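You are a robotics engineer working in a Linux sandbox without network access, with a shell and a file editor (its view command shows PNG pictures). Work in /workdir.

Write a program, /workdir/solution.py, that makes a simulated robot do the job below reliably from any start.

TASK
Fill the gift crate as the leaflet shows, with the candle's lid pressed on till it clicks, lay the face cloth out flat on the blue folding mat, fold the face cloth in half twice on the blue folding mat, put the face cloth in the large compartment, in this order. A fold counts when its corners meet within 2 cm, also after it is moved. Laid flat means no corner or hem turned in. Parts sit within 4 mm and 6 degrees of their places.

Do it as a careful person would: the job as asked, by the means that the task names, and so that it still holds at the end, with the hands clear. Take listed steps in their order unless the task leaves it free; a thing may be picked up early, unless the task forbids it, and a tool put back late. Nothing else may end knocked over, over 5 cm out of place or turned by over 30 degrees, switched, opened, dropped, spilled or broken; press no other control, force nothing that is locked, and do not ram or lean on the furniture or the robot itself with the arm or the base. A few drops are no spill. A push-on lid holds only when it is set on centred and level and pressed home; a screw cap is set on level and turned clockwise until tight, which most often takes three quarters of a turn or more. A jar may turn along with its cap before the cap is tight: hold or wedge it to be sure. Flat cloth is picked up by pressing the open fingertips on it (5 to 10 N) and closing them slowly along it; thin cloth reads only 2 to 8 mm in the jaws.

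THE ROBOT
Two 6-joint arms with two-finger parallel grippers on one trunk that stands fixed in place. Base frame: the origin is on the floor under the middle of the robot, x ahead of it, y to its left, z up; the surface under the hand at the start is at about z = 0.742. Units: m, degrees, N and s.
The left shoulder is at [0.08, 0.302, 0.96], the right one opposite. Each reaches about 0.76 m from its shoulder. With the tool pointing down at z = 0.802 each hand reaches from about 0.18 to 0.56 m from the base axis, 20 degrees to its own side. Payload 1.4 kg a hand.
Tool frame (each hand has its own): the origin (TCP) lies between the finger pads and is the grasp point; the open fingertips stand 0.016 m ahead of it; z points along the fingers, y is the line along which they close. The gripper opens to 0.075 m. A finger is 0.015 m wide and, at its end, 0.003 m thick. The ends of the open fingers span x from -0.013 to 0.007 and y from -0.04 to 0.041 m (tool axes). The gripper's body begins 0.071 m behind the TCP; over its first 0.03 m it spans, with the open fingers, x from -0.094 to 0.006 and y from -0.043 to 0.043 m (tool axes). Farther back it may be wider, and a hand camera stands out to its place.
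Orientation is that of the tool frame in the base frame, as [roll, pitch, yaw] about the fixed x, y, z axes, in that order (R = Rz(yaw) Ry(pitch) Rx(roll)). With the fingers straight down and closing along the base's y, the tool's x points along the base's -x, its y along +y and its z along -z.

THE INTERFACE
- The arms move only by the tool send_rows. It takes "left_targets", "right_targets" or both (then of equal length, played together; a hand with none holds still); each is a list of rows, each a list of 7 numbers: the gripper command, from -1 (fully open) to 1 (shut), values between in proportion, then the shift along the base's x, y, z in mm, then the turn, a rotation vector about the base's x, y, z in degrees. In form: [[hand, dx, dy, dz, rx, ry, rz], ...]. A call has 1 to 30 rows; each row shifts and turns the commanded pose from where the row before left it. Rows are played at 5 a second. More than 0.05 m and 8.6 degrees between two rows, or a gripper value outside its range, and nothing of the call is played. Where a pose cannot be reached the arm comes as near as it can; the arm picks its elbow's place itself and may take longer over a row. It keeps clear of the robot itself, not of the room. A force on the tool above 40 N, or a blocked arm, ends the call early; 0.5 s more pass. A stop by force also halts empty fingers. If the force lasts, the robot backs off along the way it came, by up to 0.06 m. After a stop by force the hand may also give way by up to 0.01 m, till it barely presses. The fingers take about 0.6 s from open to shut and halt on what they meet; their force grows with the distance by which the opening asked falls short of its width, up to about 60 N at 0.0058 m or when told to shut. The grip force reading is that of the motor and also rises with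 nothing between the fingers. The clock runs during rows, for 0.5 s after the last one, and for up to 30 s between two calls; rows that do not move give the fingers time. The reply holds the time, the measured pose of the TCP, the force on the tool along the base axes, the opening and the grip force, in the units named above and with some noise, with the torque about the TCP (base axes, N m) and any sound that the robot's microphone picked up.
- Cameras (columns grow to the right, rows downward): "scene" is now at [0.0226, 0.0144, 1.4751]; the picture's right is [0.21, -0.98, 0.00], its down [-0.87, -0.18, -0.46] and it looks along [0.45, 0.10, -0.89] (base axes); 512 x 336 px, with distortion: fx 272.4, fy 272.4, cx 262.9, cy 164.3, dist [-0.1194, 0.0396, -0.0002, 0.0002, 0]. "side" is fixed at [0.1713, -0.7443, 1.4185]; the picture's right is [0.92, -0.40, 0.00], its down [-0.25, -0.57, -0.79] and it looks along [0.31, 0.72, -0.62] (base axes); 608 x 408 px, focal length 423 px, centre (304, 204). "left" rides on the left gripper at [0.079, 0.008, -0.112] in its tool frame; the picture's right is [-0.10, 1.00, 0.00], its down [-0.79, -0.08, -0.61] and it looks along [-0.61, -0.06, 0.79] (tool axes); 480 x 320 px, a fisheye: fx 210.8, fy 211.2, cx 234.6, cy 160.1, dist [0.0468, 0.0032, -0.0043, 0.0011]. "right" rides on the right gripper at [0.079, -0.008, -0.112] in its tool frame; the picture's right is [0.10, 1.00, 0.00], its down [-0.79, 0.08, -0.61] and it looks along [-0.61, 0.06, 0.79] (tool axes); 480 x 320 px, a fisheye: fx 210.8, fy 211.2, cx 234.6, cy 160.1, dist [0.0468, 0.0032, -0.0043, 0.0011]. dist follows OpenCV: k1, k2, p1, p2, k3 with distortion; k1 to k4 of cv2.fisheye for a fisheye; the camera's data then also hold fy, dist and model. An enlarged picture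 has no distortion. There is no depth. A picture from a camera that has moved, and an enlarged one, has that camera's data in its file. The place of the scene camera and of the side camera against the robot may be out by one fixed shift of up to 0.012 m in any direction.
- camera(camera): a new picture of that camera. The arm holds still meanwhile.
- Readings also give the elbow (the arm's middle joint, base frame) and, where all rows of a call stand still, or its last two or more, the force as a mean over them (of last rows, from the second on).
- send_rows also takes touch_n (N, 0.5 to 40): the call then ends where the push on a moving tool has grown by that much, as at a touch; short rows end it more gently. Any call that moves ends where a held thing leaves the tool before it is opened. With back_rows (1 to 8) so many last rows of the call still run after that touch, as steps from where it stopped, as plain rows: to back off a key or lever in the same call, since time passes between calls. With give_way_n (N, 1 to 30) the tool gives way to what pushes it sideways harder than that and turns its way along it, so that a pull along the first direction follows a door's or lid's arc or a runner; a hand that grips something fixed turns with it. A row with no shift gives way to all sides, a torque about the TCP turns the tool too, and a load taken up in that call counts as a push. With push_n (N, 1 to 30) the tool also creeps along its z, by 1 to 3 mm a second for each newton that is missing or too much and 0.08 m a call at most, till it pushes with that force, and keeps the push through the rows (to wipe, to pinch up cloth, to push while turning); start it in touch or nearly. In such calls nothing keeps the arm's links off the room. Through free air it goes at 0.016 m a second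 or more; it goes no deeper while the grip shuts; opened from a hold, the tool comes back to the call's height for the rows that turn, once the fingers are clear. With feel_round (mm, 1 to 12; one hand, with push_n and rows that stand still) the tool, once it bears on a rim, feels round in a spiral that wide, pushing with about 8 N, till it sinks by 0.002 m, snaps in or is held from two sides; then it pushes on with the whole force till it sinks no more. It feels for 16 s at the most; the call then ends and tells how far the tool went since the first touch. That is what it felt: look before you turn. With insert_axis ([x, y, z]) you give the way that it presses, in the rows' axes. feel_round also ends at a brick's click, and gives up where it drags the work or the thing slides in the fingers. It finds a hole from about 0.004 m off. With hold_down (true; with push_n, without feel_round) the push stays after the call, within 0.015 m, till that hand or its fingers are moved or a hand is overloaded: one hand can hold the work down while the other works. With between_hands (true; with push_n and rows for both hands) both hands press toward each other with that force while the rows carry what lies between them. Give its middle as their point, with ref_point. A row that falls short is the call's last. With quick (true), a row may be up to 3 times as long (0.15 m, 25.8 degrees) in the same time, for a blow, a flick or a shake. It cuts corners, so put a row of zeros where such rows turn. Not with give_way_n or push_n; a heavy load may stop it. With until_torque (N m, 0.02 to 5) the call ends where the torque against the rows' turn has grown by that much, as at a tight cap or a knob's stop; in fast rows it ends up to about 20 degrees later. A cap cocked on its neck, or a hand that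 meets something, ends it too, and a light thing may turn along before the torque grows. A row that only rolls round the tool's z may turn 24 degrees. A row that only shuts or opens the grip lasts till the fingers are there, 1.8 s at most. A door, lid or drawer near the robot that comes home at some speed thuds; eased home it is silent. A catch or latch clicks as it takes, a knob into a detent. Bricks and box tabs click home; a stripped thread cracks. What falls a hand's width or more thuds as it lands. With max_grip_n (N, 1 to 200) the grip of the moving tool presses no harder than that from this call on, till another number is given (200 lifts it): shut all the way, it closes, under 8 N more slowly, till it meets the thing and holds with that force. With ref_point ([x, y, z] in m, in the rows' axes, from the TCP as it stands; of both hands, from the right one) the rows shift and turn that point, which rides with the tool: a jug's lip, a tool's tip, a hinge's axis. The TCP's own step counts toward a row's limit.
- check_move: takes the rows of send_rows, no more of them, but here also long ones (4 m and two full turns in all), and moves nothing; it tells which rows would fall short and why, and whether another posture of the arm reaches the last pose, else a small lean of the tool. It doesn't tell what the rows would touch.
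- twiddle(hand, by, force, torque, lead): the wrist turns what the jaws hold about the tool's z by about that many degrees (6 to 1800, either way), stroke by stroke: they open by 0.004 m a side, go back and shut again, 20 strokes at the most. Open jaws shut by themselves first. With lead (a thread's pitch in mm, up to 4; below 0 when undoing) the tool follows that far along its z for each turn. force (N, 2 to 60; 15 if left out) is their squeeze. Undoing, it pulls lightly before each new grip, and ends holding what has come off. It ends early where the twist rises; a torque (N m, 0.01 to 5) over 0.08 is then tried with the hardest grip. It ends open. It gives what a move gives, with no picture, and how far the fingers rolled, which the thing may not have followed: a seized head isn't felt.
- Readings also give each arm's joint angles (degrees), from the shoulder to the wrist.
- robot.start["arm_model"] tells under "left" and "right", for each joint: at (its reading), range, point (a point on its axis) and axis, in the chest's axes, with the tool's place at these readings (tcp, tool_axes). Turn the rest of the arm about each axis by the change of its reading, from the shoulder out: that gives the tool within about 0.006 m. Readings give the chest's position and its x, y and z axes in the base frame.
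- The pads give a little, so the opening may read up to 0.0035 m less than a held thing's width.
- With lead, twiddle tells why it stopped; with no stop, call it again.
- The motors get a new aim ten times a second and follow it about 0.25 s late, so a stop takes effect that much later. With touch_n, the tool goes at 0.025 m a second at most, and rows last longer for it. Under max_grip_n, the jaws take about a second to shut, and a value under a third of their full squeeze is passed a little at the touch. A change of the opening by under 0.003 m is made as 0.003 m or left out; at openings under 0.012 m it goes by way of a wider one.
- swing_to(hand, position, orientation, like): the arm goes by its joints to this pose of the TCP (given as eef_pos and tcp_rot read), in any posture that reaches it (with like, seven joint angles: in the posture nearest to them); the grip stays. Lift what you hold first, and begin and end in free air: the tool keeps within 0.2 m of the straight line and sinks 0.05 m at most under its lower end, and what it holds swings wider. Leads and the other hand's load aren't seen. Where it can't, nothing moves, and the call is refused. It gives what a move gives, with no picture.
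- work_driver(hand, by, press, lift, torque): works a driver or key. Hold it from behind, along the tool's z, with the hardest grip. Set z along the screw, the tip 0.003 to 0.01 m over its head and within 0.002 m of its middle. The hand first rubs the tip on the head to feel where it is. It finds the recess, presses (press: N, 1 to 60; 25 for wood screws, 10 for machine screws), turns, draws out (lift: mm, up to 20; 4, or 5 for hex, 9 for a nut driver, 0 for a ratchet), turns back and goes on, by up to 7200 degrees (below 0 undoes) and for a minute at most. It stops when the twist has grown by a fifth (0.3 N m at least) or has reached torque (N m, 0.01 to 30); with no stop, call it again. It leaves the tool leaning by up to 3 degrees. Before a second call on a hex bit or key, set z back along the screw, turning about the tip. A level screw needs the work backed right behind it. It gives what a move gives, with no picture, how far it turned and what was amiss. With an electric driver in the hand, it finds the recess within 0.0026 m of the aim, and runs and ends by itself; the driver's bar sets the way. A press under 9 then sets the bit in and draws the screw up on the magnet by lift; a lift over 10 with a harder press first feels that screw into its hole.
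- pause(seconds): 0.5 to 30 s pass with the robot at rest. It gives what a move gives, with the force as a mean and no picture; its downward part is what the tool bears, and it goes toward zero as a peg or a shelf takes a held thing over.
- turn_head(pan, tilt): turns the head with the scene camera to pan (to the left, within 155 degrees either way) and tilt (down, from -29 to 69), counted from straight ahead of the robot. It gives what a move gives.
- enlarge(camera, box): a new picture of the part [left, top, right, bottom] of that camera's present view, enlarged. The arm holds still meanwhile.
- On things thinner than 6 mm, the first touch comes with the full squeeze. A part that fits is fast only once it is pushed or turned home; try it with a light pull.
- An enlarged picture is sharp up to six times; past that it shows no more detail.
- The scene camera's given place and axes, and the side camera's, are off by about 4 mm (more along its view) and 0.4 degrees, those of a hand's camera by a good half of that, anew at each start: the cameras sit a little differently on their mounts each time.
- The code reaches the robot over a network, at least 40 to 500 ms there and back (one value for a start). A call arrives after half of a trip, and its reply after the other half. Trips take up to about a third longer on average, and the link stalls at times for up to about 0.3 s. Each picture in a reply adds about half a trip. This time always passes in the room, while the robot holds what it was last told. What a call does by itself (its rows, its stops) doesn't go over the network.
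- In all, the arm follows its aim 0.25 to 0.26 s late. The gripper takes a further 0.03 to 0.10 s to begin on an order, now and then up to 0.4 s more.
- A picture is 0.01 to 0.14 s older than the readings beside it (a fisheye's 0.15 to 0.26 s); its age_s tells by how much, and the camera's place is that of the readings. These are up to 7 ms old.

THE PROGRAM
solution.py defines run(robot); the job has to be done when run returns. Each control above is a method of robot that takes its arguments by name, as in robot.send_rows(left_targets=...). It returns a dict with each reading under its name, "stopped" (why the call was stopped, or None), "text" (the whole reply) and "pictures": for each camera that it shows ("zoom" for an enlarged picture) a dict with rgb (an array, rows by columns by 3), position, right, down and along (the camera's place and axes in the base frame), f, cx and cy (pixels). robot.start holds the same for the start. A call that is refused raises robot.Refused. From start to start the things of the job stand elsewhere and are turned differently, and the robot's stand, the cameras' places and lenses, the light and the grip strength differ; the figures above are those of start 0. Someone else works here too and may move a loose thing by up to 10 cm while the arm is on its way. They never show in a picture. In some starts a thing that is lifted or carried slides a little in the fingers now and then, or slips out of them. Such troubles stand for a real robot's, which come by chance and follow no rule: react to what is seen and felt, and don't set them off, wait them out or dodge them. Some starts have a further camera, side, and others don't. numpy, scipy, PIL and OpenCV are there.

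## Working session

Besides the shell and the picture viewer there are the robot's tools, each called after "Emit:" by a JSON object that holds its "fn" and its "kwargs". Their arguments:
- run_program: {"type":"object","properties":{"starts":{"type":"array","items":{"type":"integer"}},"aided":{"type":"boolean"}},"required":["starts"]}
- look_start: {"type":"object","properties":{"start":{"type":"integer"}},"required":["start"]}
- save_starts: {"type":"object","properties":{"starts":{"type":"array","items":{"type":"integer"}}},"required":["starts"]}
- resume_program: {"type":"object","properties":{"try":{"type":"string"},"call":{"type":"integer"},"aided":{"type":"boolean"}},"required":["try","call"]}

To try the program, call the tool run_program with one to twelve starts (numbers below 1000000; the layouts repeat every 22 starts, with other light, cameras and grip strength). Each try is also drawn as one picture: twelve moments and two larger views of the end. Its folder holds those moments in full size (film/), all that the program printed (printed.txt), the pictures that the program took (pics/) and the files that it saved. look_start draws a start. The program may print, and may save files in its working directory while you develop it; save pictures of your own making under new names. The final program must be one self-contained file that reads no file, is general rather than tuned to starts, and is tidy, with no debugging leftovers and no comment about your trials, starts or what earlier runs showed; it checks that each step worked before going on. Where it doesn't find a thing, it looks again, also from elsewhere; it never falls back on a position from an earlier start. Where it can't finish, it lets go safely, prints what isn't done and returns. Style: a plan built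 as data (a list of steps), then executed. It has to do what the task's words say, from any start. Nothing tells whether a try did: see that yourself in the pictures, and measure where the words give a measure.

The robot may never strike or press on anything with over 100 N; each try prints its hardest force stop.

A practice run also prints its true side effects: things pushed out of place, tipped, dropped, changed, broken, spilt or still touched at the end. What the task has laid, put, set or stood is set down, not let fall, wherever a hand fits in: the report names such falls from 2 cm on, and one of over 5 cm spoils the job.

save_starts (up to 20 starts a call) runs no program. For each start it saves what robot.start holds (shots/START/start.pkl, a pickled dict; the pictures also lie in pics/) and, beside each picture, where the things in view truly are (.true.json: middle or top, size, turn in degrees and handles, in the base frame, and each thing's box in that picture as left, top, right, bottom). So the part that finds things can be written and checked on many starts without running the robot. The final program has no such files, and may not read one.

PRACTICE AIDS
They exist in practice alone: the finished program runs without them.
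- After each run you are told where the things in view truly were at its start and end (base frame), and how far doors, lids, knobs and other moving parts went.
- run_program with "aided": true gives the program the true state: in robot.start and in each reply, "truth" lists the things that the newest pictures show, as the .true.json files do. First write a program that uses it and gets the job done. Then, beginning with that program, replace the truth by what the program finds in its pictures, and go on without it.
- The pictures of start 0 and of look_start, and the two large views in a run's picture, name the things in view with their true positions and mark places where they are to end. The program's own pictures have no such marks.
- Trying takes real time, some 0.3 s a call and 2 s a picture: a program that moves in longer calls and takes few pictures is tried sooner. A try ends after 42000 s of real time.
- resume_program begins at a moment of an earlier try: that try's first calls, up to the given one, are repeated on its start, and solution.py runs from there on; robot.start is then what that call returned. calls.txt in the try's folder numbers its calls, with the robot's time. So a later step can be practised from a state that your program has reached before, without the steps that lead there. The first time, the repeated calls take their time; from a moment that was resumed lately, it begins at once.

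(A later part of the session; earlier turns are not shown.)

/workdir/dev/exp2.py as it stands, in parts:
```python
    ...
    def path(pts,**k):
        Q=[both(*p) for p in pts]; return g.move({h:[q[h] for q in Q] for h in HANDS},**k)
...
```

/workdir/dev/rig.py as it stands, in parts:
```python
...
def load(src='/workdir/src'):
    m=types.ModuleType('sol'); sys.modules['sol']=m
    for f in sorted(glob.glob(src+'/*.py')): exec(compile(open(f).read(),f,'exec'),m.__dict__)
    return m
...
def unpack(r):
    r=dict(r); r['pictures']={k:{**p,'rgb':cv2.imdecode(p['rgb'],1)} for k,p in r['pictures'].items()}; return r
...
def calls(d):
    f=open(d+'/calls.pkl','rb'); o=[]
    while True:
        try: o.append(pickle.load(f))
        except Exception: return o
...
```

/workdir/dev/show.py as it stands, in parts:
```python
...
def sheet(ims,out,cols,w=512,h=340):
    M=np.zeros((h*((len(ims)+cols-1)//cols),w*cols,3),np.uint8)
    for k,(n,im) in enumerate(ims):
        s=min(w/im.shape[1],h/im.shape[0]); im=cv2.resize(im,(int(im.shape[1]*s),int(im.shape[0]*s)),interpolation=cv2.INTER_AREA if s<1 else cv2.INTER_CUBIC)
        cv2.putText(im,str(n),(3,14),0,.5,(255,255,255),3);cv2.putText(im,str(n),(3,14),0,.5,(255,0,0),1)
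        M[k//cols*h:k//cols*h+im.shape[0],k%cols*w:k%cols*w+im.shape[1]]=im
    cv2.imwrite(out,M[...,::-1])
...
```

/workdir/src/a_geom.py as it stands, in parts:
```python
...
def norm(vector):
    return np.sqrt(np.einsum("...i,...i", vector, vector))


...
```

```bash
cd /workdir && cat src/i_cloth.py
```

```text
# ---------------------------------------------------------------- handling the cloth

HOVER = 0.07
PINCH_FORCE = 8
RELEASE_WIDTH = 0.046
TURNS = (0, -15, 15, -30, 30, -45, 45)
FOLD_ERROR = 0.019
MOST_STROKES = 80

# the arc of a fold of so many layers: share of the way, and height
ARCS = {1: ((0.05, 0.03), (0.21, 0.07), (0.47, 0.087), (0.68, 0.064), (0.815, 0.042), (0.95, 0.026), (1, 0.014)),
        2: ((0.05, 0.03), (0.21, 0.08), (0.47, 0.105), (0.68, 0.095), (0.85, 0.075), (0.936, 0.056), (0.976, 0.038), (1, 0.021))}


@dataclass
class Nip:
    """A pinch: where the outer finger meets the cloth's edge, the way into the cloth, and how much of it is gathered.

    The inner finger stays on its spot, the anchor, while the outer one pushes the edge up into a ridge against it.
    """
    edge: np.ndarray
    inward: np.ndarray
    bite: float
    layers: int = 1

    def __post_init__(self):
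        self.thickness = self.layers * CLOTH_THICKNESS
        self.width = self.bite + 0.008
        self.anchor = at_height(self.edge + self.bite * self.inward, MAT_Z)
        self.facing = bearing(-self.inward)
        self.lean = -np.degrees(np.arcsin(self.thickness / self.width))
        self.station = Station(self.anchor - self.width / 2 * self.inward, self.facing, self.lean, (9, 0), self.width)
        self.closing = self.inward * (self.width / 2 - min(self.thickness, 0.011))
        self.least, self.most = {1: 0.001, 2: 0.0032, 4: 0.0069}[self.layers], FULL_OPENING
        self.exact = self.layers < 4

    def stroke(self, points, facing, lean, give=45, haste=1.0):
        """Stations from this pinch through the points, turning on the way to the facing and the lean."""
        way = np.cumsum(norm(np.diff([self.anchor] + points, axis=0)))
        return [self.station] + [Station(point, self.facing + min(1, 2 * share) * wrap(facing - self.facing),
                                         self.lean + min(1, haste * share) * (lean - self.lean), (30 / self.layers, give))
                                 for point, share in zip(points, way / way[-1])]


class Ridge(Nip):
    """A pinch with both fingers on the cloth, which meet at the anchor and raise a ridge in its upper layers."""

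    def __post_init__(self):
        super().__post_init__()
        self.width, self.lean, self.closing, self.exact = 0.032, 0.0, 0 * UP, False
        self.anchor = at_height(self.anchor, self.edge[2] - CLOTH_THICKNESS / 2)
        self.station = Station(self.anchor, self.facing, 0.0, (9, 0), self.width)
        self.most = 0.0058


def corner_nip(corner, turn, bite=0.036, kind=Nip, layers=1):
    """A pinch on the corner that closes along its diagonal, or turned from that by up to 45 degrees."""
    hem = about(UP, 135 * np.sign(turn)) @ corner.outward
    return kind(corner.point + bite * abs(turn) / 81 * hem, about(UP, turn) @ -corner.outward, bite * (1 - abs(turn) / 270), layers)


def side_nip(outline, hand, distance, bite, layers):
    """A pinch on the left or right edge of the folded cloth, at that distance from its far end."""
    quad = outline.quad()
    far = quad["far", hand].point
    along = unit(far - quad["near", hand].point)
    return Nip(outline.nearest(far - distance * along), SIDE[hand] * np.cross(along, UP), bite, layers)


def folding(nip, onto, lean, lead, drag=0 * UP):
    """Stations that carry the pinched edge over in an arc and lay it on the one opposite, with a lead for what springs back.

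    The whole cloth may first be dragged some way, for which the hand goes a little farther.
    """
    arc = ((-0.045, 0.012),) * bool(drag.any()) + ARCS[nip.layers]
    points = [nip.anchor + drag + share * (onto.anchor + lead - nip.anchor) + height * UP for share, height in arc]
    return nip.stroke(points, bearing(onto.inward), lean, 30, 1.4)


@dataclass
class Stroke:
    """What one hand does with the cloth: its pinch, the same pinch where the edge is to lie, and its poses on the way there.

    After that it opens and draws off. The cloth comes along by the drag before it is folded.
    """
    cost: float
    arm: Arm
    nip: Nip
    onto: Nip
    poses: list
    after: list
    drag: np.ndarray

    def shift(self, offset):
        self.poses, self.after = ([pose.shifted(offset) for pose in poses] for poses in (self.poses, self.after))


def feasible(strokes):
    return max((stroke.cost for stroke in strokes), default=np.inf) < np.inf


def cheapest(strokes):
    """The cheapest of the strokes, or the first that is easy."""
    best = None
    for stroke in strokes:
        best = stroke if best is None or stroke.cost < best.cost else best
        if best.cost < 1.2:
            break
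    return best


def hand_gap(strokes):
    """How near the two hands come to each other, as the robot reckons it."""
    return hand_gaps({s.arm.hand: stack([s.arm.chain.forward(s.arm.joints_for(pose)[0]) for pose in s.poses]) for s in strokes}).min()


def both_hands(stroke):
    """Of the strokes that each hand can make with its pinch turned this way or that, the cheapest two that leave room."""
    stroke = cache(stroke)
    best = [cheapest(stroke(hand, turn) for turn in TURNS[:5]) for hand in HANDS]
    if not feasible(best) or hand_gap(best) > 0.037:
        return best
    pairs = filter(feasible, product(*([stroke(hand, turn) for turn in TURNS] for hand in HANDS)))
    return next((pair for pair in sorted(pairs, key=lambda pair: pair[0].cost + pair[1].cost) if hand_gap(pair) > 0.045), [])


class Folder:
    """Spreads, folds and stows the face cloth."""

    def __init__(self, bench):
        self.bench, self.rig, self.arms = bench, bench.rig, bench.arms
        self.crate = bench.parts["crate"]
        self.outline, self.near_misses, self.balked, self.strokes_made = None, 0, False, 0

    def spread(self):
        self.look(1)
        self.near_misses = 0
        for bite in (0.036, 0.05, 0.064):
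            if self.lies_in(2):
                self.rework(self.by_top_corners(bite))
        for _ in range(4):
            if self.lay_out():
                return
            self.shake_out()
        raise Failed("the face cloth does not come out flat")

    def lay_out(self):
        """Lays the cloth out by the ends of a hem for as long as that opens it; returns whether it has come out flat."""
        mishaps = 0
        for _ in range(6):
            if self.lies_in(1) and feasible(self.first_fold()):
                return True
            self.near_misses += self.outline.openness > 0.9
            strokes = [] if self.is_stowed() or self.lies_in(4) else self.by_tip() or self.by_two_corners()
            if not feasible(strokes) or mishaps == 3:
                break
            if not self.rework(strokes):
                mishaps += 1
            elif len(strokes) == 2 and self.outline.openness < 0.6:
                break
        return self.lies_in(1)

    def shake_out(self):
        """Opens a cloth that shows no hem.

        Trailed by a corner, it ends in the opposite one. Laid down by these two, it makes a triangle with the others at its tip.
        """
        for kind in (Ridge, Nip, Nip):
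            if self.rework(self.by_one_corner(kind)) and self.outline.longest_way()[1] > 1.2 * CLOTH_SIDE:
                break
        if self.outline.longest_way()[1] > 1.1 * CLOTH_SIDE and not self.by_tip():
            self.rework(self.by_diagonal())

    def rework(self, strokes):
        """Carries the strokes out if there is a way, and looks again; returns whether they went through."""
        done = feasible(strokes) and self.perform(strokes)
        self.look(1)
        return done

    def fold(self, layers):
        """Folds the cloth, which lies in so many layers, in half."""
        for _ in range(4):
            self.perform(self.first_fold() if layers == 1 else self.second_fold(), onto_itself=True)
            self.look(2 * layers)
            if self.is_folded(2 * layers):
                return
            if not self.is_folded(layers):
                break
        raise Failed("the corners of the face cloth do not meet")

    def stow(self):
        for _ in range(4):
            self.perform(self.stowing())
            self.look(4)
            if self.is_stowed() and self.outline.fold_error(4) < FOLD_ERROR + 0.001:
                return
            if not self.lies_in(4):
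                break
        raise Failed("the face cloth does not lie folded in the large compartment")

    def look(self, layers):
        """Takes the cloth's outline from the head, with the hands out of the way."""
        self.bench.fixtures["heap"].pose = None
        self.bench.find(self.crate)
        z = MAT_Z + layers * CLOTH_THICKNESS / 2
        for pan in (0, 35, -35):
            try:
                view = self.rig.turn_head(pan, HEAD_TILT) if pan else self.rig.look("scene")
                places = view.on_plane(np.dstack(np.indices(view.size[::-1])[::-1]), z)
                rough = Outline(view, z, view.mask("cloth") & (norm(places - self.bench.mat.p) < 0.75))
                self.outline = Outline(self.rig.look("scene", rough.points, 0.03), z)
                return
            except Failed:
                continue
            finally:
                if pan:
                    self.rig.turn_head(0, HEAD_TILT)
        raise Failed("the face cloth is not to be seen")

    def lies_in(self, layers):
        """Whether the cloth lies on the mat in so many flat layers. Each lay leaves its corners a little more pleated."""
        outline, corners = self.outline, self.outline.quad().values()
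        beyond = (np.abs(self.bench.mat.local(outline.points)[:, :2]) - MAT_HALF).max()
        if layers == 1:
            return (outline.measures(1, 1, 0.022) and beyond < 0.003 and outline.top().openness > outline.openness - 0.06
                    and max(corner.flaw for corner in corners) < 2.5 + 0.5 * min(self.near_misses, 3))
        return beyond < 0.05 and (outline.measures(0.5, 1, 0.024) if layers == 2 else outline.measures(0.52, 0.52, 0.03))

    def is_folded(self, layers):
        return self.lies_in(layers) and (layers == 1 or self.outline.fold_error(layers) < FOLD_ERROR)

    def is_stowed(self):
        beyond = np.abs(self.crate.pose.local(self.outline.points)[:, :2] - COMPARTMENT[:2]).max()
        return beyond < 0.115 and 0.17 < self.outline.openness < 0.33

    def by_two_corners(self):
        """The strokes that lay the cloth out by two corners, or first bring one of these within reach."""
        for corners, over in self.hems():
            strokes = both_hands(partial(self.laying, corners, over, ()))
            if not strokes:
                continue
            worst = max(strokes, key=lambda stroke: stroke.cost)
            side, base, corner = SIDE[worst.arm.hand], worst.arm.chain.base, corners[worst.arm.hand]
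            x = np.clip(corner.point[0], 0.3, 0.42)
            spot = np.array([x, base[1] - side * np.sqrt(0.48 ** 2 - (x - base[0]) ** 2), MAT_Z])
            astray = (corner.point - spot)[1] * side < 0.02 and norm(corner.point - spot) > 0.02
            if worst.cost > 2.2 and astray and self.outline.openness < 0.75:
                stroke = self.trailing(corner, [(corner.point + spot) / 2 + 0.02 * UP, spot + 0.007 * UP])
                if stroke.cost < np.inf:
                    return [stroke]
            if worst.cost < np.inf:
                return strokes
        return []

    def by_top_corners(self, bite):
        """The strokes that undo the first fold. Their pinches keep off the lower layer's edge, which would come along."""
        quad = self.outline.top().quad()
        overhang = max(2 * norm(quad["near", hand].point - quad["far", hand].point) + 0.01 - CLOTH_SIDE for hand in HANDS)
        corners = {hand: quad["near", hand] for hand in HANDS}
        return both_hands(partial(self.laying, corners, True, HANDS, bite=bite + np.clip(0.7 * overhang, 0, 0.016)))

    def by_one_corner(self, kind):
        """The stroke that hangs the cloth from one corner and trails it from the left toward the crate, as far as it can."""
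        outline, mat = self.outline.top() if kind is Ridge else self.outline, self.bench.mat
        corners = sorted(outline.corners, key=lambda corner: min(corner.flaw, 4) - 20 * corner.point @ direction(115))
        last = -0.09 - mat.p[1] / 2
        ways = (list(mat([(-0.05, last + length, 0.37), (-0.05, last + 0.45 * length, 0.13), (-0.05, last, 0.007)]))
                for length in (0.42, 0.25, 0.1))
        strokes = (self.trailing(corner, [at_height(corner.point, MAT_Z + 0.15)] + way, kind) for way in ways for corner in corners[:2])
        return next(([stroke] for stroke in strokes if stroke.cost < np.inf), [])

    def by_diagonal(self):
        """The strokes that lift the cloth by its two ends and draw it over the mat, with the other corners trailing."""
        way, length = self.outline.longest_way()

        def stroke(hand, turn):
            side = SIDE[hand]
            nip, y = corner_nip(self.outline.outermost(side * way), turn), 0.05 + side * (length / 2 - 0.036)
            lay = list(self.bench.mat([(x, y, z) for x, z in ((-0.13, 0.29), (-0.15, 0.25), (-0.08, 0.17), (0.02, 0.06), (0.07, 0.011))]))
            return self.plan(hand, nip, nip.stroke([nip.anchor + 0.04 * UP] + lay, 90 * side + turn, 0), cost=abs(turn) / 30)

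        return both_hands(stroke)

    def by_tip(self):
        """The strokes that lay a triangle out by the upper corner at its tip and by one of its ends."""
        triangle = self.outline.triangle()
        hems = [(triangle[1:], "left"), (triangle[:2], "right")] if triangle else []
        for (left, right), on_top in hems:
            gap = left.point - right.point
            over = np.cross(gap, self.outline.middle - right.point)[2] < 0
            strokes = both_hands(partial(self.laying, {"left": left, "right": right}, over, [on_top])) if gap[1] > 0.12 else []
            if feasible(strokes):
                return strokes
        return []

    def hems(self):
        """Pairs of sharp corners that may be the ends of one hem, best first.

        Each comes as a corner for each hand, and whether the cloth turns over when it is laid out by them.
        """
        corners, hems = self.outline.corners, []
        for i, first in enumerate(corners):
            between = np.inf
            for second in corners[i + 1:] + corners[:i]:
                flaw, gap = max(first.flaw, second.flaw), second.point - first.point
                if (flaw < min(2.5, between - 0.3) and 0.13 < norm(gap) < 1.07 * CLOTH_SIDE and abs(gap[1]) > 0.08
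                        and np.cross(gap, self.outline.middle - first.point)[2] > 0):
                    over = gap[1] < 0
                    # what a fold or a lay has left undone has its free corners at the near end
                    rank = first.flaw + second.flaw - 3 * abs(gap[1]) + over * (0.4 if self.outline.openness > 0.9 else -0.4)
                    hems.append((rank, dict(zip(HANDS, (first, second) if over else (second, first))), over))
                between = min(between, second.flaw)
        hems = [hem[1:] for hem in sorted(hems, key=lambda hem: hem[0])[:3]]
        if self.outline.openness > 0.8:
            hems += [({hand: self.outline.quad()[end, hand] for hand in HANDS}, end == "near") for end in ENDS]
        return hems

    def plan(self, hand, nip, stations, onto=None, cost=0.0, drag=0 * UP):
        last, outward = stations[-1], -onto.inward if onto else 0 * UP
        after = [replace(last, point=last.point + off, width=RELEASE_WIDTH) for off in (0, 0.02 * outward + 0.015 * UP)]
        effort, poses = plan_stroke(self.arms[hand], stations + after, self.bench.things())
        return Stroke(cost + effort, self.arms[hand], nip, onto, poses[:len(stations)], poses[len(stations):], drag)

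    def laying(self, corners, over, on_top, hand, turn, bite=0.036):
        """The stroke that hangs the cloth from a hand's corner over the mat's near edge and draws it to the far one.

        The hands listed in `on_top` take their corner off other layers.
        """
        mat, side = self.bench.mat, SIDE[hand]
        far = CLOTH_SIDE / 2 + 0.002 - 0.012 * over - 0.16 * max(0, mat.p[0] - self.arms["right"].errors[9] - 0.44)
        place = Corner(mat((far, side * (CLOTH_SIDE / 2 + 0.006) - 0.004, 0)), mat.R @ unit((1, side, 0)), 0)
        nip, end = corner_nip(corners[hand], turn, bite, Ridge if hand in on_top else Nip), corner_nip(place, -turn if over else turn, bite)
        x, y, _ = mat.local(end.anchor)
        lay = list(mat([(-0.13, y, 0.3), (-0.17, y, 0.29), (-0.165, y, 0.25), (-0.11, y, 0.19),
                        (0, y, 0.1), (x - 0.03, y, 0.035), (x, y, CLOTH_THICKNESS + 0.007)]))
        lift = [nip.anchor + 0.04 * UP, at_height(0.6 * nip.anchor + 0.4 * lay[0], MAT_Z + 0.2)]
        return self.plan(hand, nip, nip.stroke(lift + lay, end.facing + 180 * over, 30 * over), end, abs(turn) / 15)

    def trailing(self, corner, points, kind=Nip):
        """The stroke of either hand that lifts the corner and trails it through the points."""
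        way = unit(at_height(points[-1] - points[-2], 0))

        def stroke(hand, turn):
            nip = corner_nip(corner, turn, kind=kind)
            facing = nip.facing + np.clip(wrap(bearing(way) + turn - nip.facing), -45, 45)
            return self.plan(hand, nip, nip.stroke([nip.anchor + 0.02 * UP] + points, facing, 0), cost=abs(turn) / 45)

        return cheapest(stroke(hand, turn) for turn in TURNS for hand in HANDS)

    def first_fold(self):
        """The strokes that lay the far corners on the near ones, after drawing these far enough from the trunk for a hand.

        They aim a little to the left, since the second fold pushes its inner layer out. They stop short if the pinches
        are askew, since the hem then curls under and unrolls when it is let go.
        """
        quad = self.outline.quad()
        lacking = np.clip(TRUNK_X + self.arms["right"].errors[9] + 0.133 - quad["near", "left"].point[0], 0, 0.1)

        def stroke(drag, short, hand, turn):
            nip, onto = corner_nip(quad["far", hand], turn, 0.019), corner_nip(quad["near", hand], -turn, 0.019)
            lead = (short - 0.011 - 0.006 * SIDE[hand], 0.0068 + 0.0008 * SIDE[hand], 0)
            return self.plan(hand, nip, folding(nip, onto, 30, lead, drag), onto, abs(turn) / 10, drag)

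        for drag in (lacking * EX, lacking / 2 * EX, 0 * EX):
            strokes = both_hands(partial(stroke, drag, 0.0))
            if feasible(strokes) or not drag.any():
                break
        askew = sum(abs(wrap(s.nip.facing - bearing(quad["far", s.arm.hand].outward))) for s in strokes)
        return both_hands(partial(stroke, drag, 0.0005 * min(askew, 30))) if askew > 1 else strokes

    def second_fold(self):
        """The stroke that lays the right end on the left one. It is the high part of its arc that decides where the crease forms."""
        onto, nip = (side_nip(self.outline, hand, 0.084, 0.025, 2) for hand in HANDS)

        def stroke(hand, tilt):
            arc = folding(nip, onto, 40, (0.003 + 0.004 * SIDE[hand], 0.0062, 0))
            stations = [replace(station, tilt=(tilt, 12)) for station in arc]
            return self.plan(hand, nip, stations, onto, ((tilt - 17) / 35) ** 2 + 0.5 * (hand == "right"))

        return [min((stroke(hand, tilt) for hand in HANDS for tilt in (17, 25, 32, 40)), key=lambda stroke: stroke.cost)]

    def stowing(self):
        """The stroke that holds the four corners together, hangs the cloth into the large compartment and draws it flat."""
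        crate, corner = self.crate.pose, self.outline.quad()["near", "left"]
        slope = ((-0.053, 0.2), (-0.053, 0.155), (-0.028, 0.1), (0.007, 0.057), (0.029, 0.04), (0.033, 0.027))
        lay = list(crate([COMPARTMENT + (0.003 - out, 0.003 + out, z) for out, z in slope]))

        def stroke(hand, turn):
            nip = corner_nip(corner, turn, 0.056, layers=4)
            lift = [nip.anchor + 0.05 * UP, nip.anchor + 0.2 * UP + 0.08 * nip.inward, at_height((nip.anchor + lay[0]) / 2, MAT_Z + 0.235)]
            return self.plan(hand, nip, nip.stroke(lift + lay, crate.yaw + 137 + turn, 0, 25), cost=abs(turn) / 5)

        return [cheapest(stroke(hand, turn) for turn in TURNS[:6] for hand in HANDS[::-1])]

    def perform(self, strokes, onto_itself=False):
        """Carries the strokes out as far as they go and leaves the hands clear; returns whether they went through."""
        if not feasible(strokes):
            raise Failed("there is no way to take the face cloth as it lies")
        self.strokes_made += 1
        if self.strokes_made > MOST_STROKES:
            raise Failed("the face cloth has been taken up too often")
        try:
            self.pinch(strokes)
            self.carry(strokes, onto_itself)
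            if onto_itself:
                self.line_up(strokes)
            self.let_go(strokes)
            return True
        except Failed as failure:
            print(f"face cloth: {failure}")
            return False
        finally:
            self.free_hands()

    def pinch(self, strokes):
        """Finds the edge anew from each hand, presses the open fingertips on it and closes them slowly.

        Right after a pinch that was given up, it goes by the head's new look alone if need be, and takes spare layers too.
        """
        rig, picky, self.balked = self.rig, not self.balked, True
        self.bench.travel({s.arm.hand: s.poses[0].raised(HOVER) for s in strokes},
                          {s.arm.hand: s.nip.width for s in strokes}, ease=4)
        tools = {}
        for s in strokes:
            rig.come_to_rest(s.arm)
            stretch = self.outline.stretch(s.nip.edge, s.nip.inward, 0.045)
            shift = self.outline.shift_in(rig.look(s.arm.hand), stretch, 0.012 if s.nip.exact else 0.02)
            if shift is None and picky:
                raise Failed("it is no longer where it was")
            tools[s.arm.hand] = s.poses[0] if shift is None else s.poses[0].shifted(shift * s.nip.exact)
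        self.bear_down(tools)
        shut = {s.arm.hand: s.arm.aim.shifted(s.nip.closing) for s in strokes}
        felt = [np.clip(s.arm.pose(TIP)[2] - s.poses[0](TIP)[2], -0.004, 0.004) for s in strokes]
        if rig.move(shut, rows=6, widths=dict.fromkeys(shut, 0.0), rest=1):
            rig.grip(dict.fromkeys(shut, 0.0))
        if not all(s.nip.least < s.arm.opening < (s.nip.most if picky else FULL_OPENING) for s in strokes):
            rig.move({hand: tool.raised(0.005) for hand, tool in tools.items()}, rows=3,
                     widths={s.arm.hand: s.nip.width for s in strokes})
            raise Failed("the jaws did not get the layers that they should")
        self.balked = False
        for s, height in zip(strokes, felt):
            s.shift(height * UP)
            s.poses[0] = s.arm.pose.raised(0.005)

    def bear_down(self, tools):
        """Lowers the open fingertips to these poses, and on till they press.

        An arm is stiffer the nearer its hand is. Each step ends downward, so that the joints' friction stays the same.
        """
        arms = {hand: self.arms[hand] for hand in tools}
        idle = {hand: arm.force[2] for hand, arm in arms.items()}
        give = {hand: norm((tools[hand].p - arm.chain.base)[:2]) ** 2 / 300 for hand, arm in arms.items()}
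        ways = {hand: [tool.raised(0.015), tool.raised(0.003 + 0.018 * abs(tool.R[2, 1]) - PINCH_FORCE * give[hand])]
                for hand, tool in tools.items()}
        if self.rig.move(ways, 0.1, 2, rest=2, max_grip_n=200):
            raise Failed("a hand was stopped on its way to it")
        for _ in range(4):
            missing = {hand: PINCH_FORCE + idle[hand] - arm.force[2] for hand, arm in arms.items()}
            rises = {hand: np.clip(-lack * give[hand], -0.006, 0.004) for hand, lack in missing.items() if not -4.5 < lack < 2.5}
            if not rises:
                break
            self.rig.move({hand: [arms[hand].aim.raised(rise + extra * (rise > 0)) for extra in (0.004, 0)]
                           for hand, rise in rises.items()}, rest=2)

    def carry(self, strokes, onto_itself):
        """Takes the hands through their poses.

        If the cloth slips from one of them, the other still lays it down; a fold that is not nearly done it takes back.
        """
        stopped = self.rig.move({s.arm.hand: s.poses[1:len(s.poses) - 2 * s.nip.layers * onto_itself] for s in strokes}, 0.15, ease=3)
        if not stopped:
            return
        self.rig.call("pause", seconds=0.5)
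        if any(s.arm.opening > 0.001 for s in strokes):
            reached = np.argmin([norm(pose.p - strokes[0].arm.pose.p) for pose in strokes[0].poses[:-1]])
            back = onto_itself and reached < len(strokes[0].poses) - 4
            self.rig.move({s.arm.hand: s.poses[reached::-1] if back else s.poses[reached + 1:] for s in strokes}, 0.15, ease=2)
        raise Failed(stopped)

    def line_up(self, strokes):
        """Lays the corners where the hands now see the lower ones, which the pinch and the carrying have shifted."""
        self.rig.call("pause", seconds=0.5)
        for s in strokes:
            stretch = self.outline.stretch(s.onto.edge, s.onto.inward, 0.028)
            shift = self.outline.shift_in(self.rig.look(s.arm.hand), stretch, 0.024, s.drag)
            if shift is not None:
                s.shift(shift)
        self.rig.move({s.arm.hand: s.poses[-2 * s.nip.layers:] for s in strokes}, 0.08, ease=3)

    def let_go(self, strokes):
        opened, off = ({s.arm.hand: s.after[i] for s in strokes} for i in (0, 1))
        self.rig.move(opened, rows=3, rest=3, widths=dict.fromkeys(opened, RELEASE_WIDTH))
        self.rig.move({hand: [pose, pose.raised(0.035)] for hand, pose in off.items()}, 0.08)

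    def free_hands(self):
        """Lowers what cloth is still held, opens the jaws and lifts the hands clear."""
        rig = self.rig
        holding = {hand: arm.aim.at_height(MAT_Z + 0.07) for hand, arm in self.arms.items()
                   if arm.width == 0 and arm.opening > 0.001 and arm.pose.p[2] > MAT_Z + 0.09}
        if holding:
            rig.move(holding, 0.12)
        shut = {hand: RELEASE_WIDTH for hand, arm in self.arms.items() if arm.width == 0}
        if shut:
            rig.grip(shut)
        low = {hand: arm.aim.at_height(MAT_Z + 0.11) for hand, arm in self.arms.items() if arm.aim.p[2] < MAT_Z + 0.1}
        if len(low) == 2:
            low["left"] = low["left"].shifted(0.05 * EY)
        if low:
            rig.move(low, 0.15)
        for arm in self.arms.values():
            rig.take_bearings(arm)
```

```bash
cd /workdir && cat dev/x.py && cat src/h_outline.py && ls runs/051_start638 runs/051_start638/pics | head -40
```

```text
from x_whole import *
def choose(b,poses,width,rise):
    poses=stack(poses); best=(np.inf,None,None)
    for arm in b.arms.values():
        c=awkwardness(arm,poses,width,b.things(),rise)
        if c.min()<best[0]: best=(c.min(),arm,poses[int(c.argmin())])
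    return best[1:]
def peek(rec,f,z,el,tilt):
    b=f.bench; c=f.outline.quad()['near','left']; p=at_height(c.point-.008*c.outward,z)
    for turns in((0,),(-20,20),(-40,40)):
        P=[]
        for d in turns:
            h=bearing(-c.outward)+d; cam=p+.135*(-np.cos(np.radians(el))*direction(h)+np.sin(np.radians(el))*UP)
            P+=[Pose(cam-attitude(h+e,t)@(.079,0,-.112),attitude(h+e,t)) for t in(tilt,tilt+8) for e in(-20,0,20)]
        arm,tool=choose(b,P,.075,.03)
        if arm: break
    else: rec.log('  nopeek'); return
    b.hover(arm,tool,.075); v=b.rig.look(arm.hand,p,.04); rec.log('PEEK',arm.hand,turns)
    pickle.dump((rec.n,arm.hand,v.pose.p,v.pose.R,b.rig.gains[arm.hand],b.mat.p,rec.truth.get('face cloth',{}).get('own_corners'),rec.truth.get('blue folding mat',{}).get('top')),open('peeks.pkl','ab'))
    b.rig.move({arm.hand:arm.aim.raised(.04)})
def pat(rec,f,point,to=None):
    b=f.bench; arm,tool=choose(b,[fingertips_at(point,h,t) for h in range(-90,91,30) for t in(5,15,25)],0,.05)
    if not arm: rec.log('  nopat'); return
    b.hover(arm,tool.raised(.04),0.0); f.bear_down({arm.hand:tool}); rec.log('  pat',arm.hand,arm.force.round(),(1000*(arm.pose(TIP)-point)).round())
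    if to is not None: b.rig.move({arm.hand:[arm.aim.raised(.003),arm.aim.shifted(to-point+.003*UP)]},.04,rest=1)
    b.rig.move({arm.hand:arm.aim.at_height(MAT_Z+.11)},.1); b.rig.take_bearings(arm)
def extra(rec,b,say):
    F=S.Folder; st,fo=F.stow,F.fold; rounds=[0]
    def variant(f,k):
        rec.log('VARIANT',k); q=f.outline.top().quad(); c=q['near','left']; z=.746+.016; P=lambda d:at_height(c.point-d*c.outward,z)
        if k==0: pat(rec,f,P(.012))
        if k==1: pat(rec,f,P(.032))
        if k==2: pat(rec,f,P(.06),P(.008))
        if k==3:
            a,e=q['near','right'].point,q['far','right'].point; left=unit(c.point-a)
            for s in(.12,.45): pat(rec,f,at_height(a+s*(e-a)+.01*left,z))
        f.look(4); rec.log('  fe %.1f'%(1000*f.outline.fold_error(4)))
    def stow(f):
        try: st(f)
        finally:
            if f.is_stowed():
                peek(rec,f,.758,47,35); k=(START+rounds[0])%4; variant(f,k); variant(f,(k+1+START//4%3)%4)
        rounds[0]+=1
        if rounds[0]<2: raise Failed('FORCED')
    def fold(f,L):
        fo(f,L)
        if L==2: peek(rec,f,.754,27,45)
    F.stow,F.fold=stow,fold
@trial
def run(rec):
    whole(rec,900,14,CLOTH,extra)


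# ---------------------------------------------------------------- seeing the cloth

CLOTH_SIDE = 0.276
CLOTH_THICKNESS = 0.004
ENDS = {"far": 1.0, "near": -1.0}


@dataclass
class Corner:
    """A corner of the cloth's outline, the way it points, and its flaw: under 1 where it is sharp and square."""
    point: np.ndarray
    outward: np.ndarray
    flaw: float


class Outline:
    """The outline of the cloth, or of a piece of it, in one picture: a point every millimetre, counter-clockwise from above."""

    def __init__(self, view, z, piece=None):
        mask = largest_blob(cv2.GaussianBlur(np.float32(view.mask("cloth") if piece is None else piece), (0, 0), 1) > 0.5)
        if mask.sum() < 300:
            raise Failed("the face cloth is not to be seen")
        contour = max(cv2.findContours(np.uint8(mask), cv2.RETR_EXTERNAL, cv2.CHAIN_APPROX_NONE)[0], key=len)[:, 0]
        points = view.on_plane(ndimage.gaussian_filter1d(np.float64(contour), 1, 0, mode="wrap"), z)
        way = np.cumsum(norm(points - np.roll(points, 1, 0)))
        self.points = np.stack([np.interp(np.arange(0, way[-1], 0.001), way, x, period=way[-1]) for x in points.T], 1)
        self.openness = cv2.contourArea(np.float32(self.points[:, :2])) / CLOTH_SIDE ** 2
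        self.middle = self.points.mean(0)
        self.normals = np.cross(unit(self.ahead(3) - self.ahead(-3)), UP)
        beside = view.project(self.points + 0.005 * self.normals)
        self.free = view.lookup(~view.fingers, beside)
        self.corners = self.find_corners()
        self.view = view

    def top(self):
        """The outline of the top layer: the largest piece of the cloth that no edge crosses."""
        view = self.view
        cloth, shade = view.mask("cloth"), np.log(view.rgb.mean(2) + 0.01)
        millimetre = 0.001 * view.focal[0] / norm(self.middle - view.pose.p)
        across, down = (cv2.GaussianBlur(shade, (0, 0), x * millimetre, sigmaY=y * millimetre) for x, y in ((1, 4), (4, 1)))
        slope, size = millimetre * np.hypot(np.gradient(across, axis=1), np.gradient(down, axis=0)), int(5 * millimetre) | 1
        piece = grow(largest_blob(shrink(cloth & (slope < max(0.016, 3 * np.median(slope[cloth]))), size)), 2 * size - 1)
        return Outline(view, MAT_Z + CLOTH_THICKNESS / max(0.25, self.openness), piece)

    def ahead(self, millimetres):
        return np.roll(self.points, -millimetres, 0)

    def turning(self, near, far):
        """The angle by which the outline turns between its stretches so far before and behind each point."""
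        before, after = self.ahead(-near) - self.ahead(-far), self.ahead(far) - self.ahead(near)
        return wrap(bearing(after.T) - bearing(before.T))

    def find_corners(self):
        tight, wide = self.turning(0, 6), self.turning(5, 20)
        hidden = ndimage.uniform_filter1d(np.float64(~self.free), 41, mode="wrap")
        flaws = np.maximum(68 - tight, 0) / 15 + ((wide - 88) / 25) ** 2 + ((self.turning(20, 45) - 95) / 65) ** 2 + 5 * hidden
        outward = unit(unit(self.ahead(-5) - self.ahead(-25)) + unit(self.ahead(5) - self.ahead(25)))
        peaks = (tight == ndimage.maximum_filter1d(tight, 25, mode="wrap")) & (wide > 35)
        return [Corner(self.points[i], outward[i], flaws[i]) for i in np.flatnonzero(peaks)]

    def quad(self):
        """The four outermost corners of a cloth that lies about square to the robot, by end and side."""
        tips = {(end, hand): np.argmax(self.points @ (x, y, 0)) for end, x in ENDS.items() for hand, y in SIDE.items()}
        flaws, quad = np.abs(self.turning(5, 20) - 90) / 10, {}
        for (end, hand), i in tips.items():
            sides = [unit(self.points[i] - self.points[j]) for key, j in tips.items() if (key[0] == end) != (key[1] == hand)]
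            quad[end, hand] = Corner(self.points[i], unit(sum(sides)), flaws[i])
        return quad

    def measures(self, depth, width, tolerance):
        """Whether the outline is a rectangle of these shares of the cloth's side."""
        far_left, far_right, near_left, near_right = (corner.point for corner in self.quad().values())
        sides = norm(np.array([far_left - near_left, far_right - near_right, far_left - far_right, near_left - near_right]))
        return (np.abs(sides - CLOTH_SIDE * np.repeat((depth, width), 2)).max() < tolerance
                and abs(self.openness - depth * width) < 0.06)

    def scatter(self, corner, z):
        """How far apart the top layer's corner, which is that high, and those that stick out from under it are."""
        turning, distances = self.turning(0, 3), norm(self.points - corner.point)
        sharp = (turning == ndimage.maximum_filter1d(turning, 5, mode="wrap")) & (turning > 24 + 600 * distances)
        tips = self.points[sharp & (distances < 0.045) & (self.normals @ corner.outward > 0.85)]
        top, *seen = self.view.on_plane(self.view.project(np.r_[[corner.point], tips]), z)
        tips = np.array([top] + [tip for tip, raised in zip(tips, seen) if norm(raised - top) > 0.004])[:, :2]
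        return norm(tips[:, None] - tips).max() - 0.002

    def fold_error(self, layers):
        """How far apart the corners of a fold are, by those that show and by how far the top one is from its crease."""
        whole, top, errors = self.quad(), self.top().quad(), []
        hems = [(("near", hand), ("far", hand)) for hand in HANDS] if layers == 2 else [(("near", "left"), ("near", "right"))]
        for free, creased in hems:
            hem = top[free].point - top[creased].point
            along = 0.8 * (2 * norm(hem) + 0.005 * layers - CLOTH_SIDE)
            across = (top[free].point - whole[free].point) @ np.cross(unit(hem), UP)
            errors += [np.hypot(along, 0.8 * across), self.scatter(top[free], MAT_Z + 0.005 * layers)]
        return max(errors)

    def outermost(self, way):
        """The tip of the outline that lies farthest that way."""
        return Corner(self.points[np.argmax(self.points @ way)], way, 0)

    def longest_way(self):
        """The direction, toward the left, in which the outline is longest, and that length."""
        return max(((way, np.ptp(self.points @ way)) for way in map(direction, range(0, 180, 5))), key=lambda pair: pair[1])

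    def triangle(self):
        """The left end, the upper corner at the tip and the right end, if the cloth lies doubled along its diagonal."""
        way, length = self.longest_way()
        left, right = self.outermost(way), self.outermost(-way)
        across = np.cross(unit(left.point - right.point), UP)
        across *= np.sign((self.middle - left.point) @ across)
        heights = (self.points - left.point) @ across
        if length > 1.1 * CLOTH_SIDE and heights.min() > -0.07 and heights.max() > 0.12 and 0.42 < self.openness < 0.66:
            return left, self.top().outermost(across), right
        return None

    def nearest(self, point):
        return self.points[np.argmin(norm(self.points - point))]

    def stretch(self, point, inward, depth):
        """The numbers of the outline's points round this one that lie no deeper inward than so much."""
        offsets = self.points - self.nearest(point)
        return np.flatnonzero(self.free & (norm(offsets) < 0.075) & (offsets @ inward < depth))[::3]

    def shift_in(self, view, stretch, reach, drag=0.0):
        """How far off a stretch of the outline, dragged so far, shows in another picture; None if it isn't within reach."""
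        steps = np.arange(-reach, reach + 1e-6, 0.001)
        shifts = np.array([(x, y, 0) for x in steps for y in steps])
        evidence = (2.0 * view.mask("cloth") - 1) * ~view.fingers
        votes = np.concatenate([np.sign(depth) * view.lookup(evidence, view.project(
            shifts[:, None] + (self.points + drag - depth * self.normals)[stretch])) for depth in (-0.005, -0.0015, 0.0015, 0.005)], 1)
        scores = votes.sum(1) / (np.abs(votes).sum(1) + 0.3 * votes.shape[1]) - 4 * norm(shifts)
        return shifts[scores.argmax()] if scores.max() > 0.3 else None
runs/051_start638:
calls.pkl
calls.txt
film
film.png
lags.txt
log.txt
outlines.pkl
peeks.pkl
pics
printed.txt
solution.py
state_143.pkl
state_23.pkl
state_250.pkl
state_268.pkl
state_286.pkl
state_58.pkl
state_75.pkl
state_92.pkl
tracks.pkl

runs/051_start638/pics:
000_left.json
000_left.png
000_right.json
000_right.png
000_scene.json
000_scene.png
000_side.json
000_side.png
003_scene.json
003_scene.png
004_zoom.json
004_zoom.png
006_left.json
006_left.png
007_right.json
007_right.png
010_left.json
```

```bash
cd /workdir && cat src/j_main.py && cat dev/fe3.py && cat dev/corn.py && cat dev/show.py
```

```text
# ---------------------------------------------------------------- the job

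GIFTS = ("lip balm", "lotion", "shower gel", "candle", "bath salts")
SETBACKS = 6


@dataclass
class Step:
    """A step of the job. Its action checks its own result; if that fails, the job goes on so many steps back."""
    words: str
    action: callable
    back: int = 0


def make_plan(bench, packer, folder):
    return [
        Step("calibrate the cameras and arms on the folding mat", bench.calibrate),
        Step("find the crate and what goes in it", bench.survey),
        Step("slide the divider into its slots", partial(packer.pack, "divider")),
        Step("lay the cork insert behind the divider", partial(packer.pack, "insert")),
        Step("find the gifts again", bench.survey),
        *(Step(f"stand the {name} in its hole", partial(packer.pack, name)) for name in GIFTS),
        Step("press the lid on the candle till it clicks", partial(packer.pack, "lid")),
        Step("lay the face cloth out flat on the mat", folder.spread),
        Step("fold the face cloth in half", partial(folder.fold, 1), back=1),
        Step("fold the face cloth in half again", partial(folder.fold, 2), back=2),
        Step("put the face cloth in the large compartment", folder.stow, back=3),
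        Step("make sure that the crate is still filled as the leaflet shows", packer.confirm),
    ]


def run(robot):
    bench = Bench(robot)
    packer, folder = Packer(bench), Folder(bench)
    plan, done, setbacks = make_plan(bench, packer, folder), 0, 0
    while done < len(plan) and setbacks < SETBACKS:
        step = plan[done]
        try:
            step.action()
            done += 1
        except Exception as failure:
            print(f"Could not {step.words}: {failure}")
            done, setbacks = done - step.back, setbacks + 1
            try:
                packer.free_hands()
                bench.travel({})
            except Exception as failure:
                print(f"Could not clear the hands: {failure}")
    print("Not done: " + "; ".join(step.words for step in plan[done:]) if done < len(plan) else "All steps are done.")
"""fe3.py RUNS: corner close-ups with the true corners"""
from looks import *
ims=[]; seen=set(); lo,hi=float(os.environ.get('LO',18.5)),float(os.environ.get('HI',27))
for L in cached(sys.argv[1:]):
    p=L['c'][:,:2]; t=np.linalg.norm(p[:,None]-p,axis=2).max()
    if not(lo<t<hi) or p[:,1].mean()>-120 or (L['d'],round(t/3)) in seen: continue
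    v=view(L); o=Outline(v,MAT_Z+.008)
    if not(.17<o.openness<.33): continue
    seen.add((L['d'],round(t/3))); mat=Pose(*L['mat']); W=L['c']/1000+mat.p; W=W[np.argsort(W[:,2])]
    q=v.project(W); c=q.mean(0); k=.001*v.focal[0]/norm(W[0]-v.pose.p); s=4/k*1.2
    M=np.array([[s,0,150-s*c[0]-30],[0,s,150-s*c[1]+30]]); im=cv2.warpAffine((np.clip(v.rgb,0,1)*255).astype(np.uint8),M,(300,300),flags=cv2.INTER_CUBIC)
    for x,n,col in zip(q,'ADCB',((255,0,0),(0,160,0),(0,0,255),(0,0,0))):
        x=(M@np.r_[x,1]).round().astype(int); cv2.circle(im,tuple(x.tolist()),2,col,-1); cv2.putText(im,n,(x[0]+3,x[1]-3),0,.4,col,1)
    ims.append(('%s#%d t%.0f e%.0f'%(L['d'][4:],L['n'],t,1000*o.fold_error(4)),im))
print(len(ims)); tile(ims[:20],5,300,300)
import sys, numpy as np, itertools
D={1046:[[0.331, -0.266, 0.749], [0.328, -0.271, 0.765], [0.331, -0.259, 0.757], [0.334, -0.261, 0.753]],
1047:[[0.398, -0.311, 0.749], [0.398, -0.32, 0.768], [0.399, -0.308, 0.759], [0.405, -0.307, 0.753]],
1048:[[0.33, -0.261, 0.749], [0.33, -0.266, 0.767], [0.331, -0.252, 0.759], [0.328, -0.255, 0.753]],
1049:[[0.323, -0.174, 0.749], [0.329, -0.162, 0.77], [0.329, -0.16, 0.757], [0.331, -0.162, 0.751]],
1050:[[0.411, -0.307, 0.749], [0.394, -0.31, 0.767], [0.395, -0.3, 0.755], [0.399, -0.298, 0.749]],
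1051:[[0.365, -0.125, 0.75], [0.361, -0.11, 0.755], [0.361, -0.105, 0.76], [0.355, -0.117, 0.776]],
1052:[[0.348, -0.153, 0.749], [0.343, -0.154, 0.772], [0.358, -0.145, 0.763], [0.357, -0.151, 0.751]],
1053:[[0.392, -0.266, 0.749], [0.38, -0.265, 0.764], [0.388, -0.254, 0.757], [0.394, -0.262, 0.754]],
1054:[[0.327, -0.119, 0.749], [0.326, -0.12, 0.769], [0.335, -0.107, 0.76], [0.334, -0.11, 0.754]],
1056:[[0.296, -0.156, 0.749], [0.296, -0.159, 0.77], [0.297, -0.154, 0.761], [0.3, -0.147, 0.752]],
1057:[[0.4, -0.302, 0.749], [0.395, -0.308, 0.769], [0.399, -0.302, 0.761], [0.4, -0.295, 0.753]]}
for s,c in D.items():
    c=np.array(c)*1000; P=list(itertools.combinations(range(4),2))
    print(s,'plan %.1f'%max(np.linalg.norm((c[i]-c[j])[:2]) for i,j in P),'3D %.1f'%max(np.linalg.norm(c[i]-c[j]) for i,j in P),'dz',np.ptp(c[:,2]).round())
# show.py rundir out cols scale calls(e.g. 5-20,33)
import sys; sys.path.insert(0,'/workdir/dev')
from rig import *
def sheet(ims,out,cols,w=512,h=340):
    M=np.zeros((h*((len(ims)+cols-1)//cols),w*cols,3),np.uint8)
    for k,(n,im) in enumerate(ims):
        s=min(w/im.shape[1],h/im.shape[0]); im=cv2.resize(im,(int(im.shape[1]*s),int(im.shape[0]*s)),interpolation=cv2.INTER_AREA if s<1 else cv2.INTER_CUBIC)
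        cv2.putText(im,str(n),(3,14),0,.5,(255,255,255),3);cv2.putText(im,str(n),(3,14),0,.5,(255,0,0),1)
        M[k//cols*h:k//cols*h+im.shape[0],k%cols*w:k%cols*w+im.shape[1]]=im
    cv2.imwrite(out,M[...,::-1])
if __name__=='__main__':
    cols=int(sys.argv[1]); sc=float(sys.argv[2]); ims=[]
    for a in sys.argv[3:]:
        d,sel=(a+':1-9999').split(':')[:2]; C=calls('/workdir/runs/'+d.replace('_','_start'))
        for part in sel.split(','):
            x=[int(v) for v in part.split('-')]
            for j,c in enumerate(C):
                i=c[2].get('n',j)
                if x[0]<=i<=x[-1]:
                    for k,p in unpack(c[2])['pictures'].items(): ims.append((f'{d} #{i}',p['rgb']))
    sheet(ims,'/workdir/view/a.png',cols,int(512*sc),int(340*sc)); print(len(ims))
```

```bash
cd /workdir && cat > dev/pk.py <<'E'
"""pk.py RUN which(0 mat,1 crate): hand-camera peeks with the true corners"""
import sys,glob,pickle; sys.path.insert(0,'/workdir/dev')
from rig import *
from show import sheet
ims=[]
for d in sorted(glob.glob('/workdir/runs/%s_*'%sys.argv[1])):
    try: f=open(d+'/peeks.pkl','rb')
    except: continue
    C={c[2].get('n',j):c for j,c in enumerate(calls(d))}
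    while 1:
        try: n,hand,p,R,g,mp,cor,top=pickle.load(f)
        except EOFError: break
        cor=np.array(cor); W=cor[np.argsort(cor[:,2])]
        if (W[0,1]-mp[1]<-.1)!=int(sys.argv[2]): continue
        P=W[:,:2]; t=np.linalg.norm(P[:,None]-P,axis=2).max()*1000
        for k in (n,n-1,n+1):
            pics=unpack(C[k][2])['pictures'] if k in C else {}
            if pics: break
        im=list(pics.values())[0]['rgb']
        ims.append(('%s t%.0f '%(d[-3:],t)+' '.join('(%d,%d)'%tuple((x-P[0])*1000) for x in P[1:]),im))
print(len(ims)); a=int(sys.argv[3]) if len(sys.argv)>3 else 0
sheet(ims[a:a+12],'/workdir/view/a.png',4,400,300)
E
python3 dev/pk.py 051 1
```

```text
24
```

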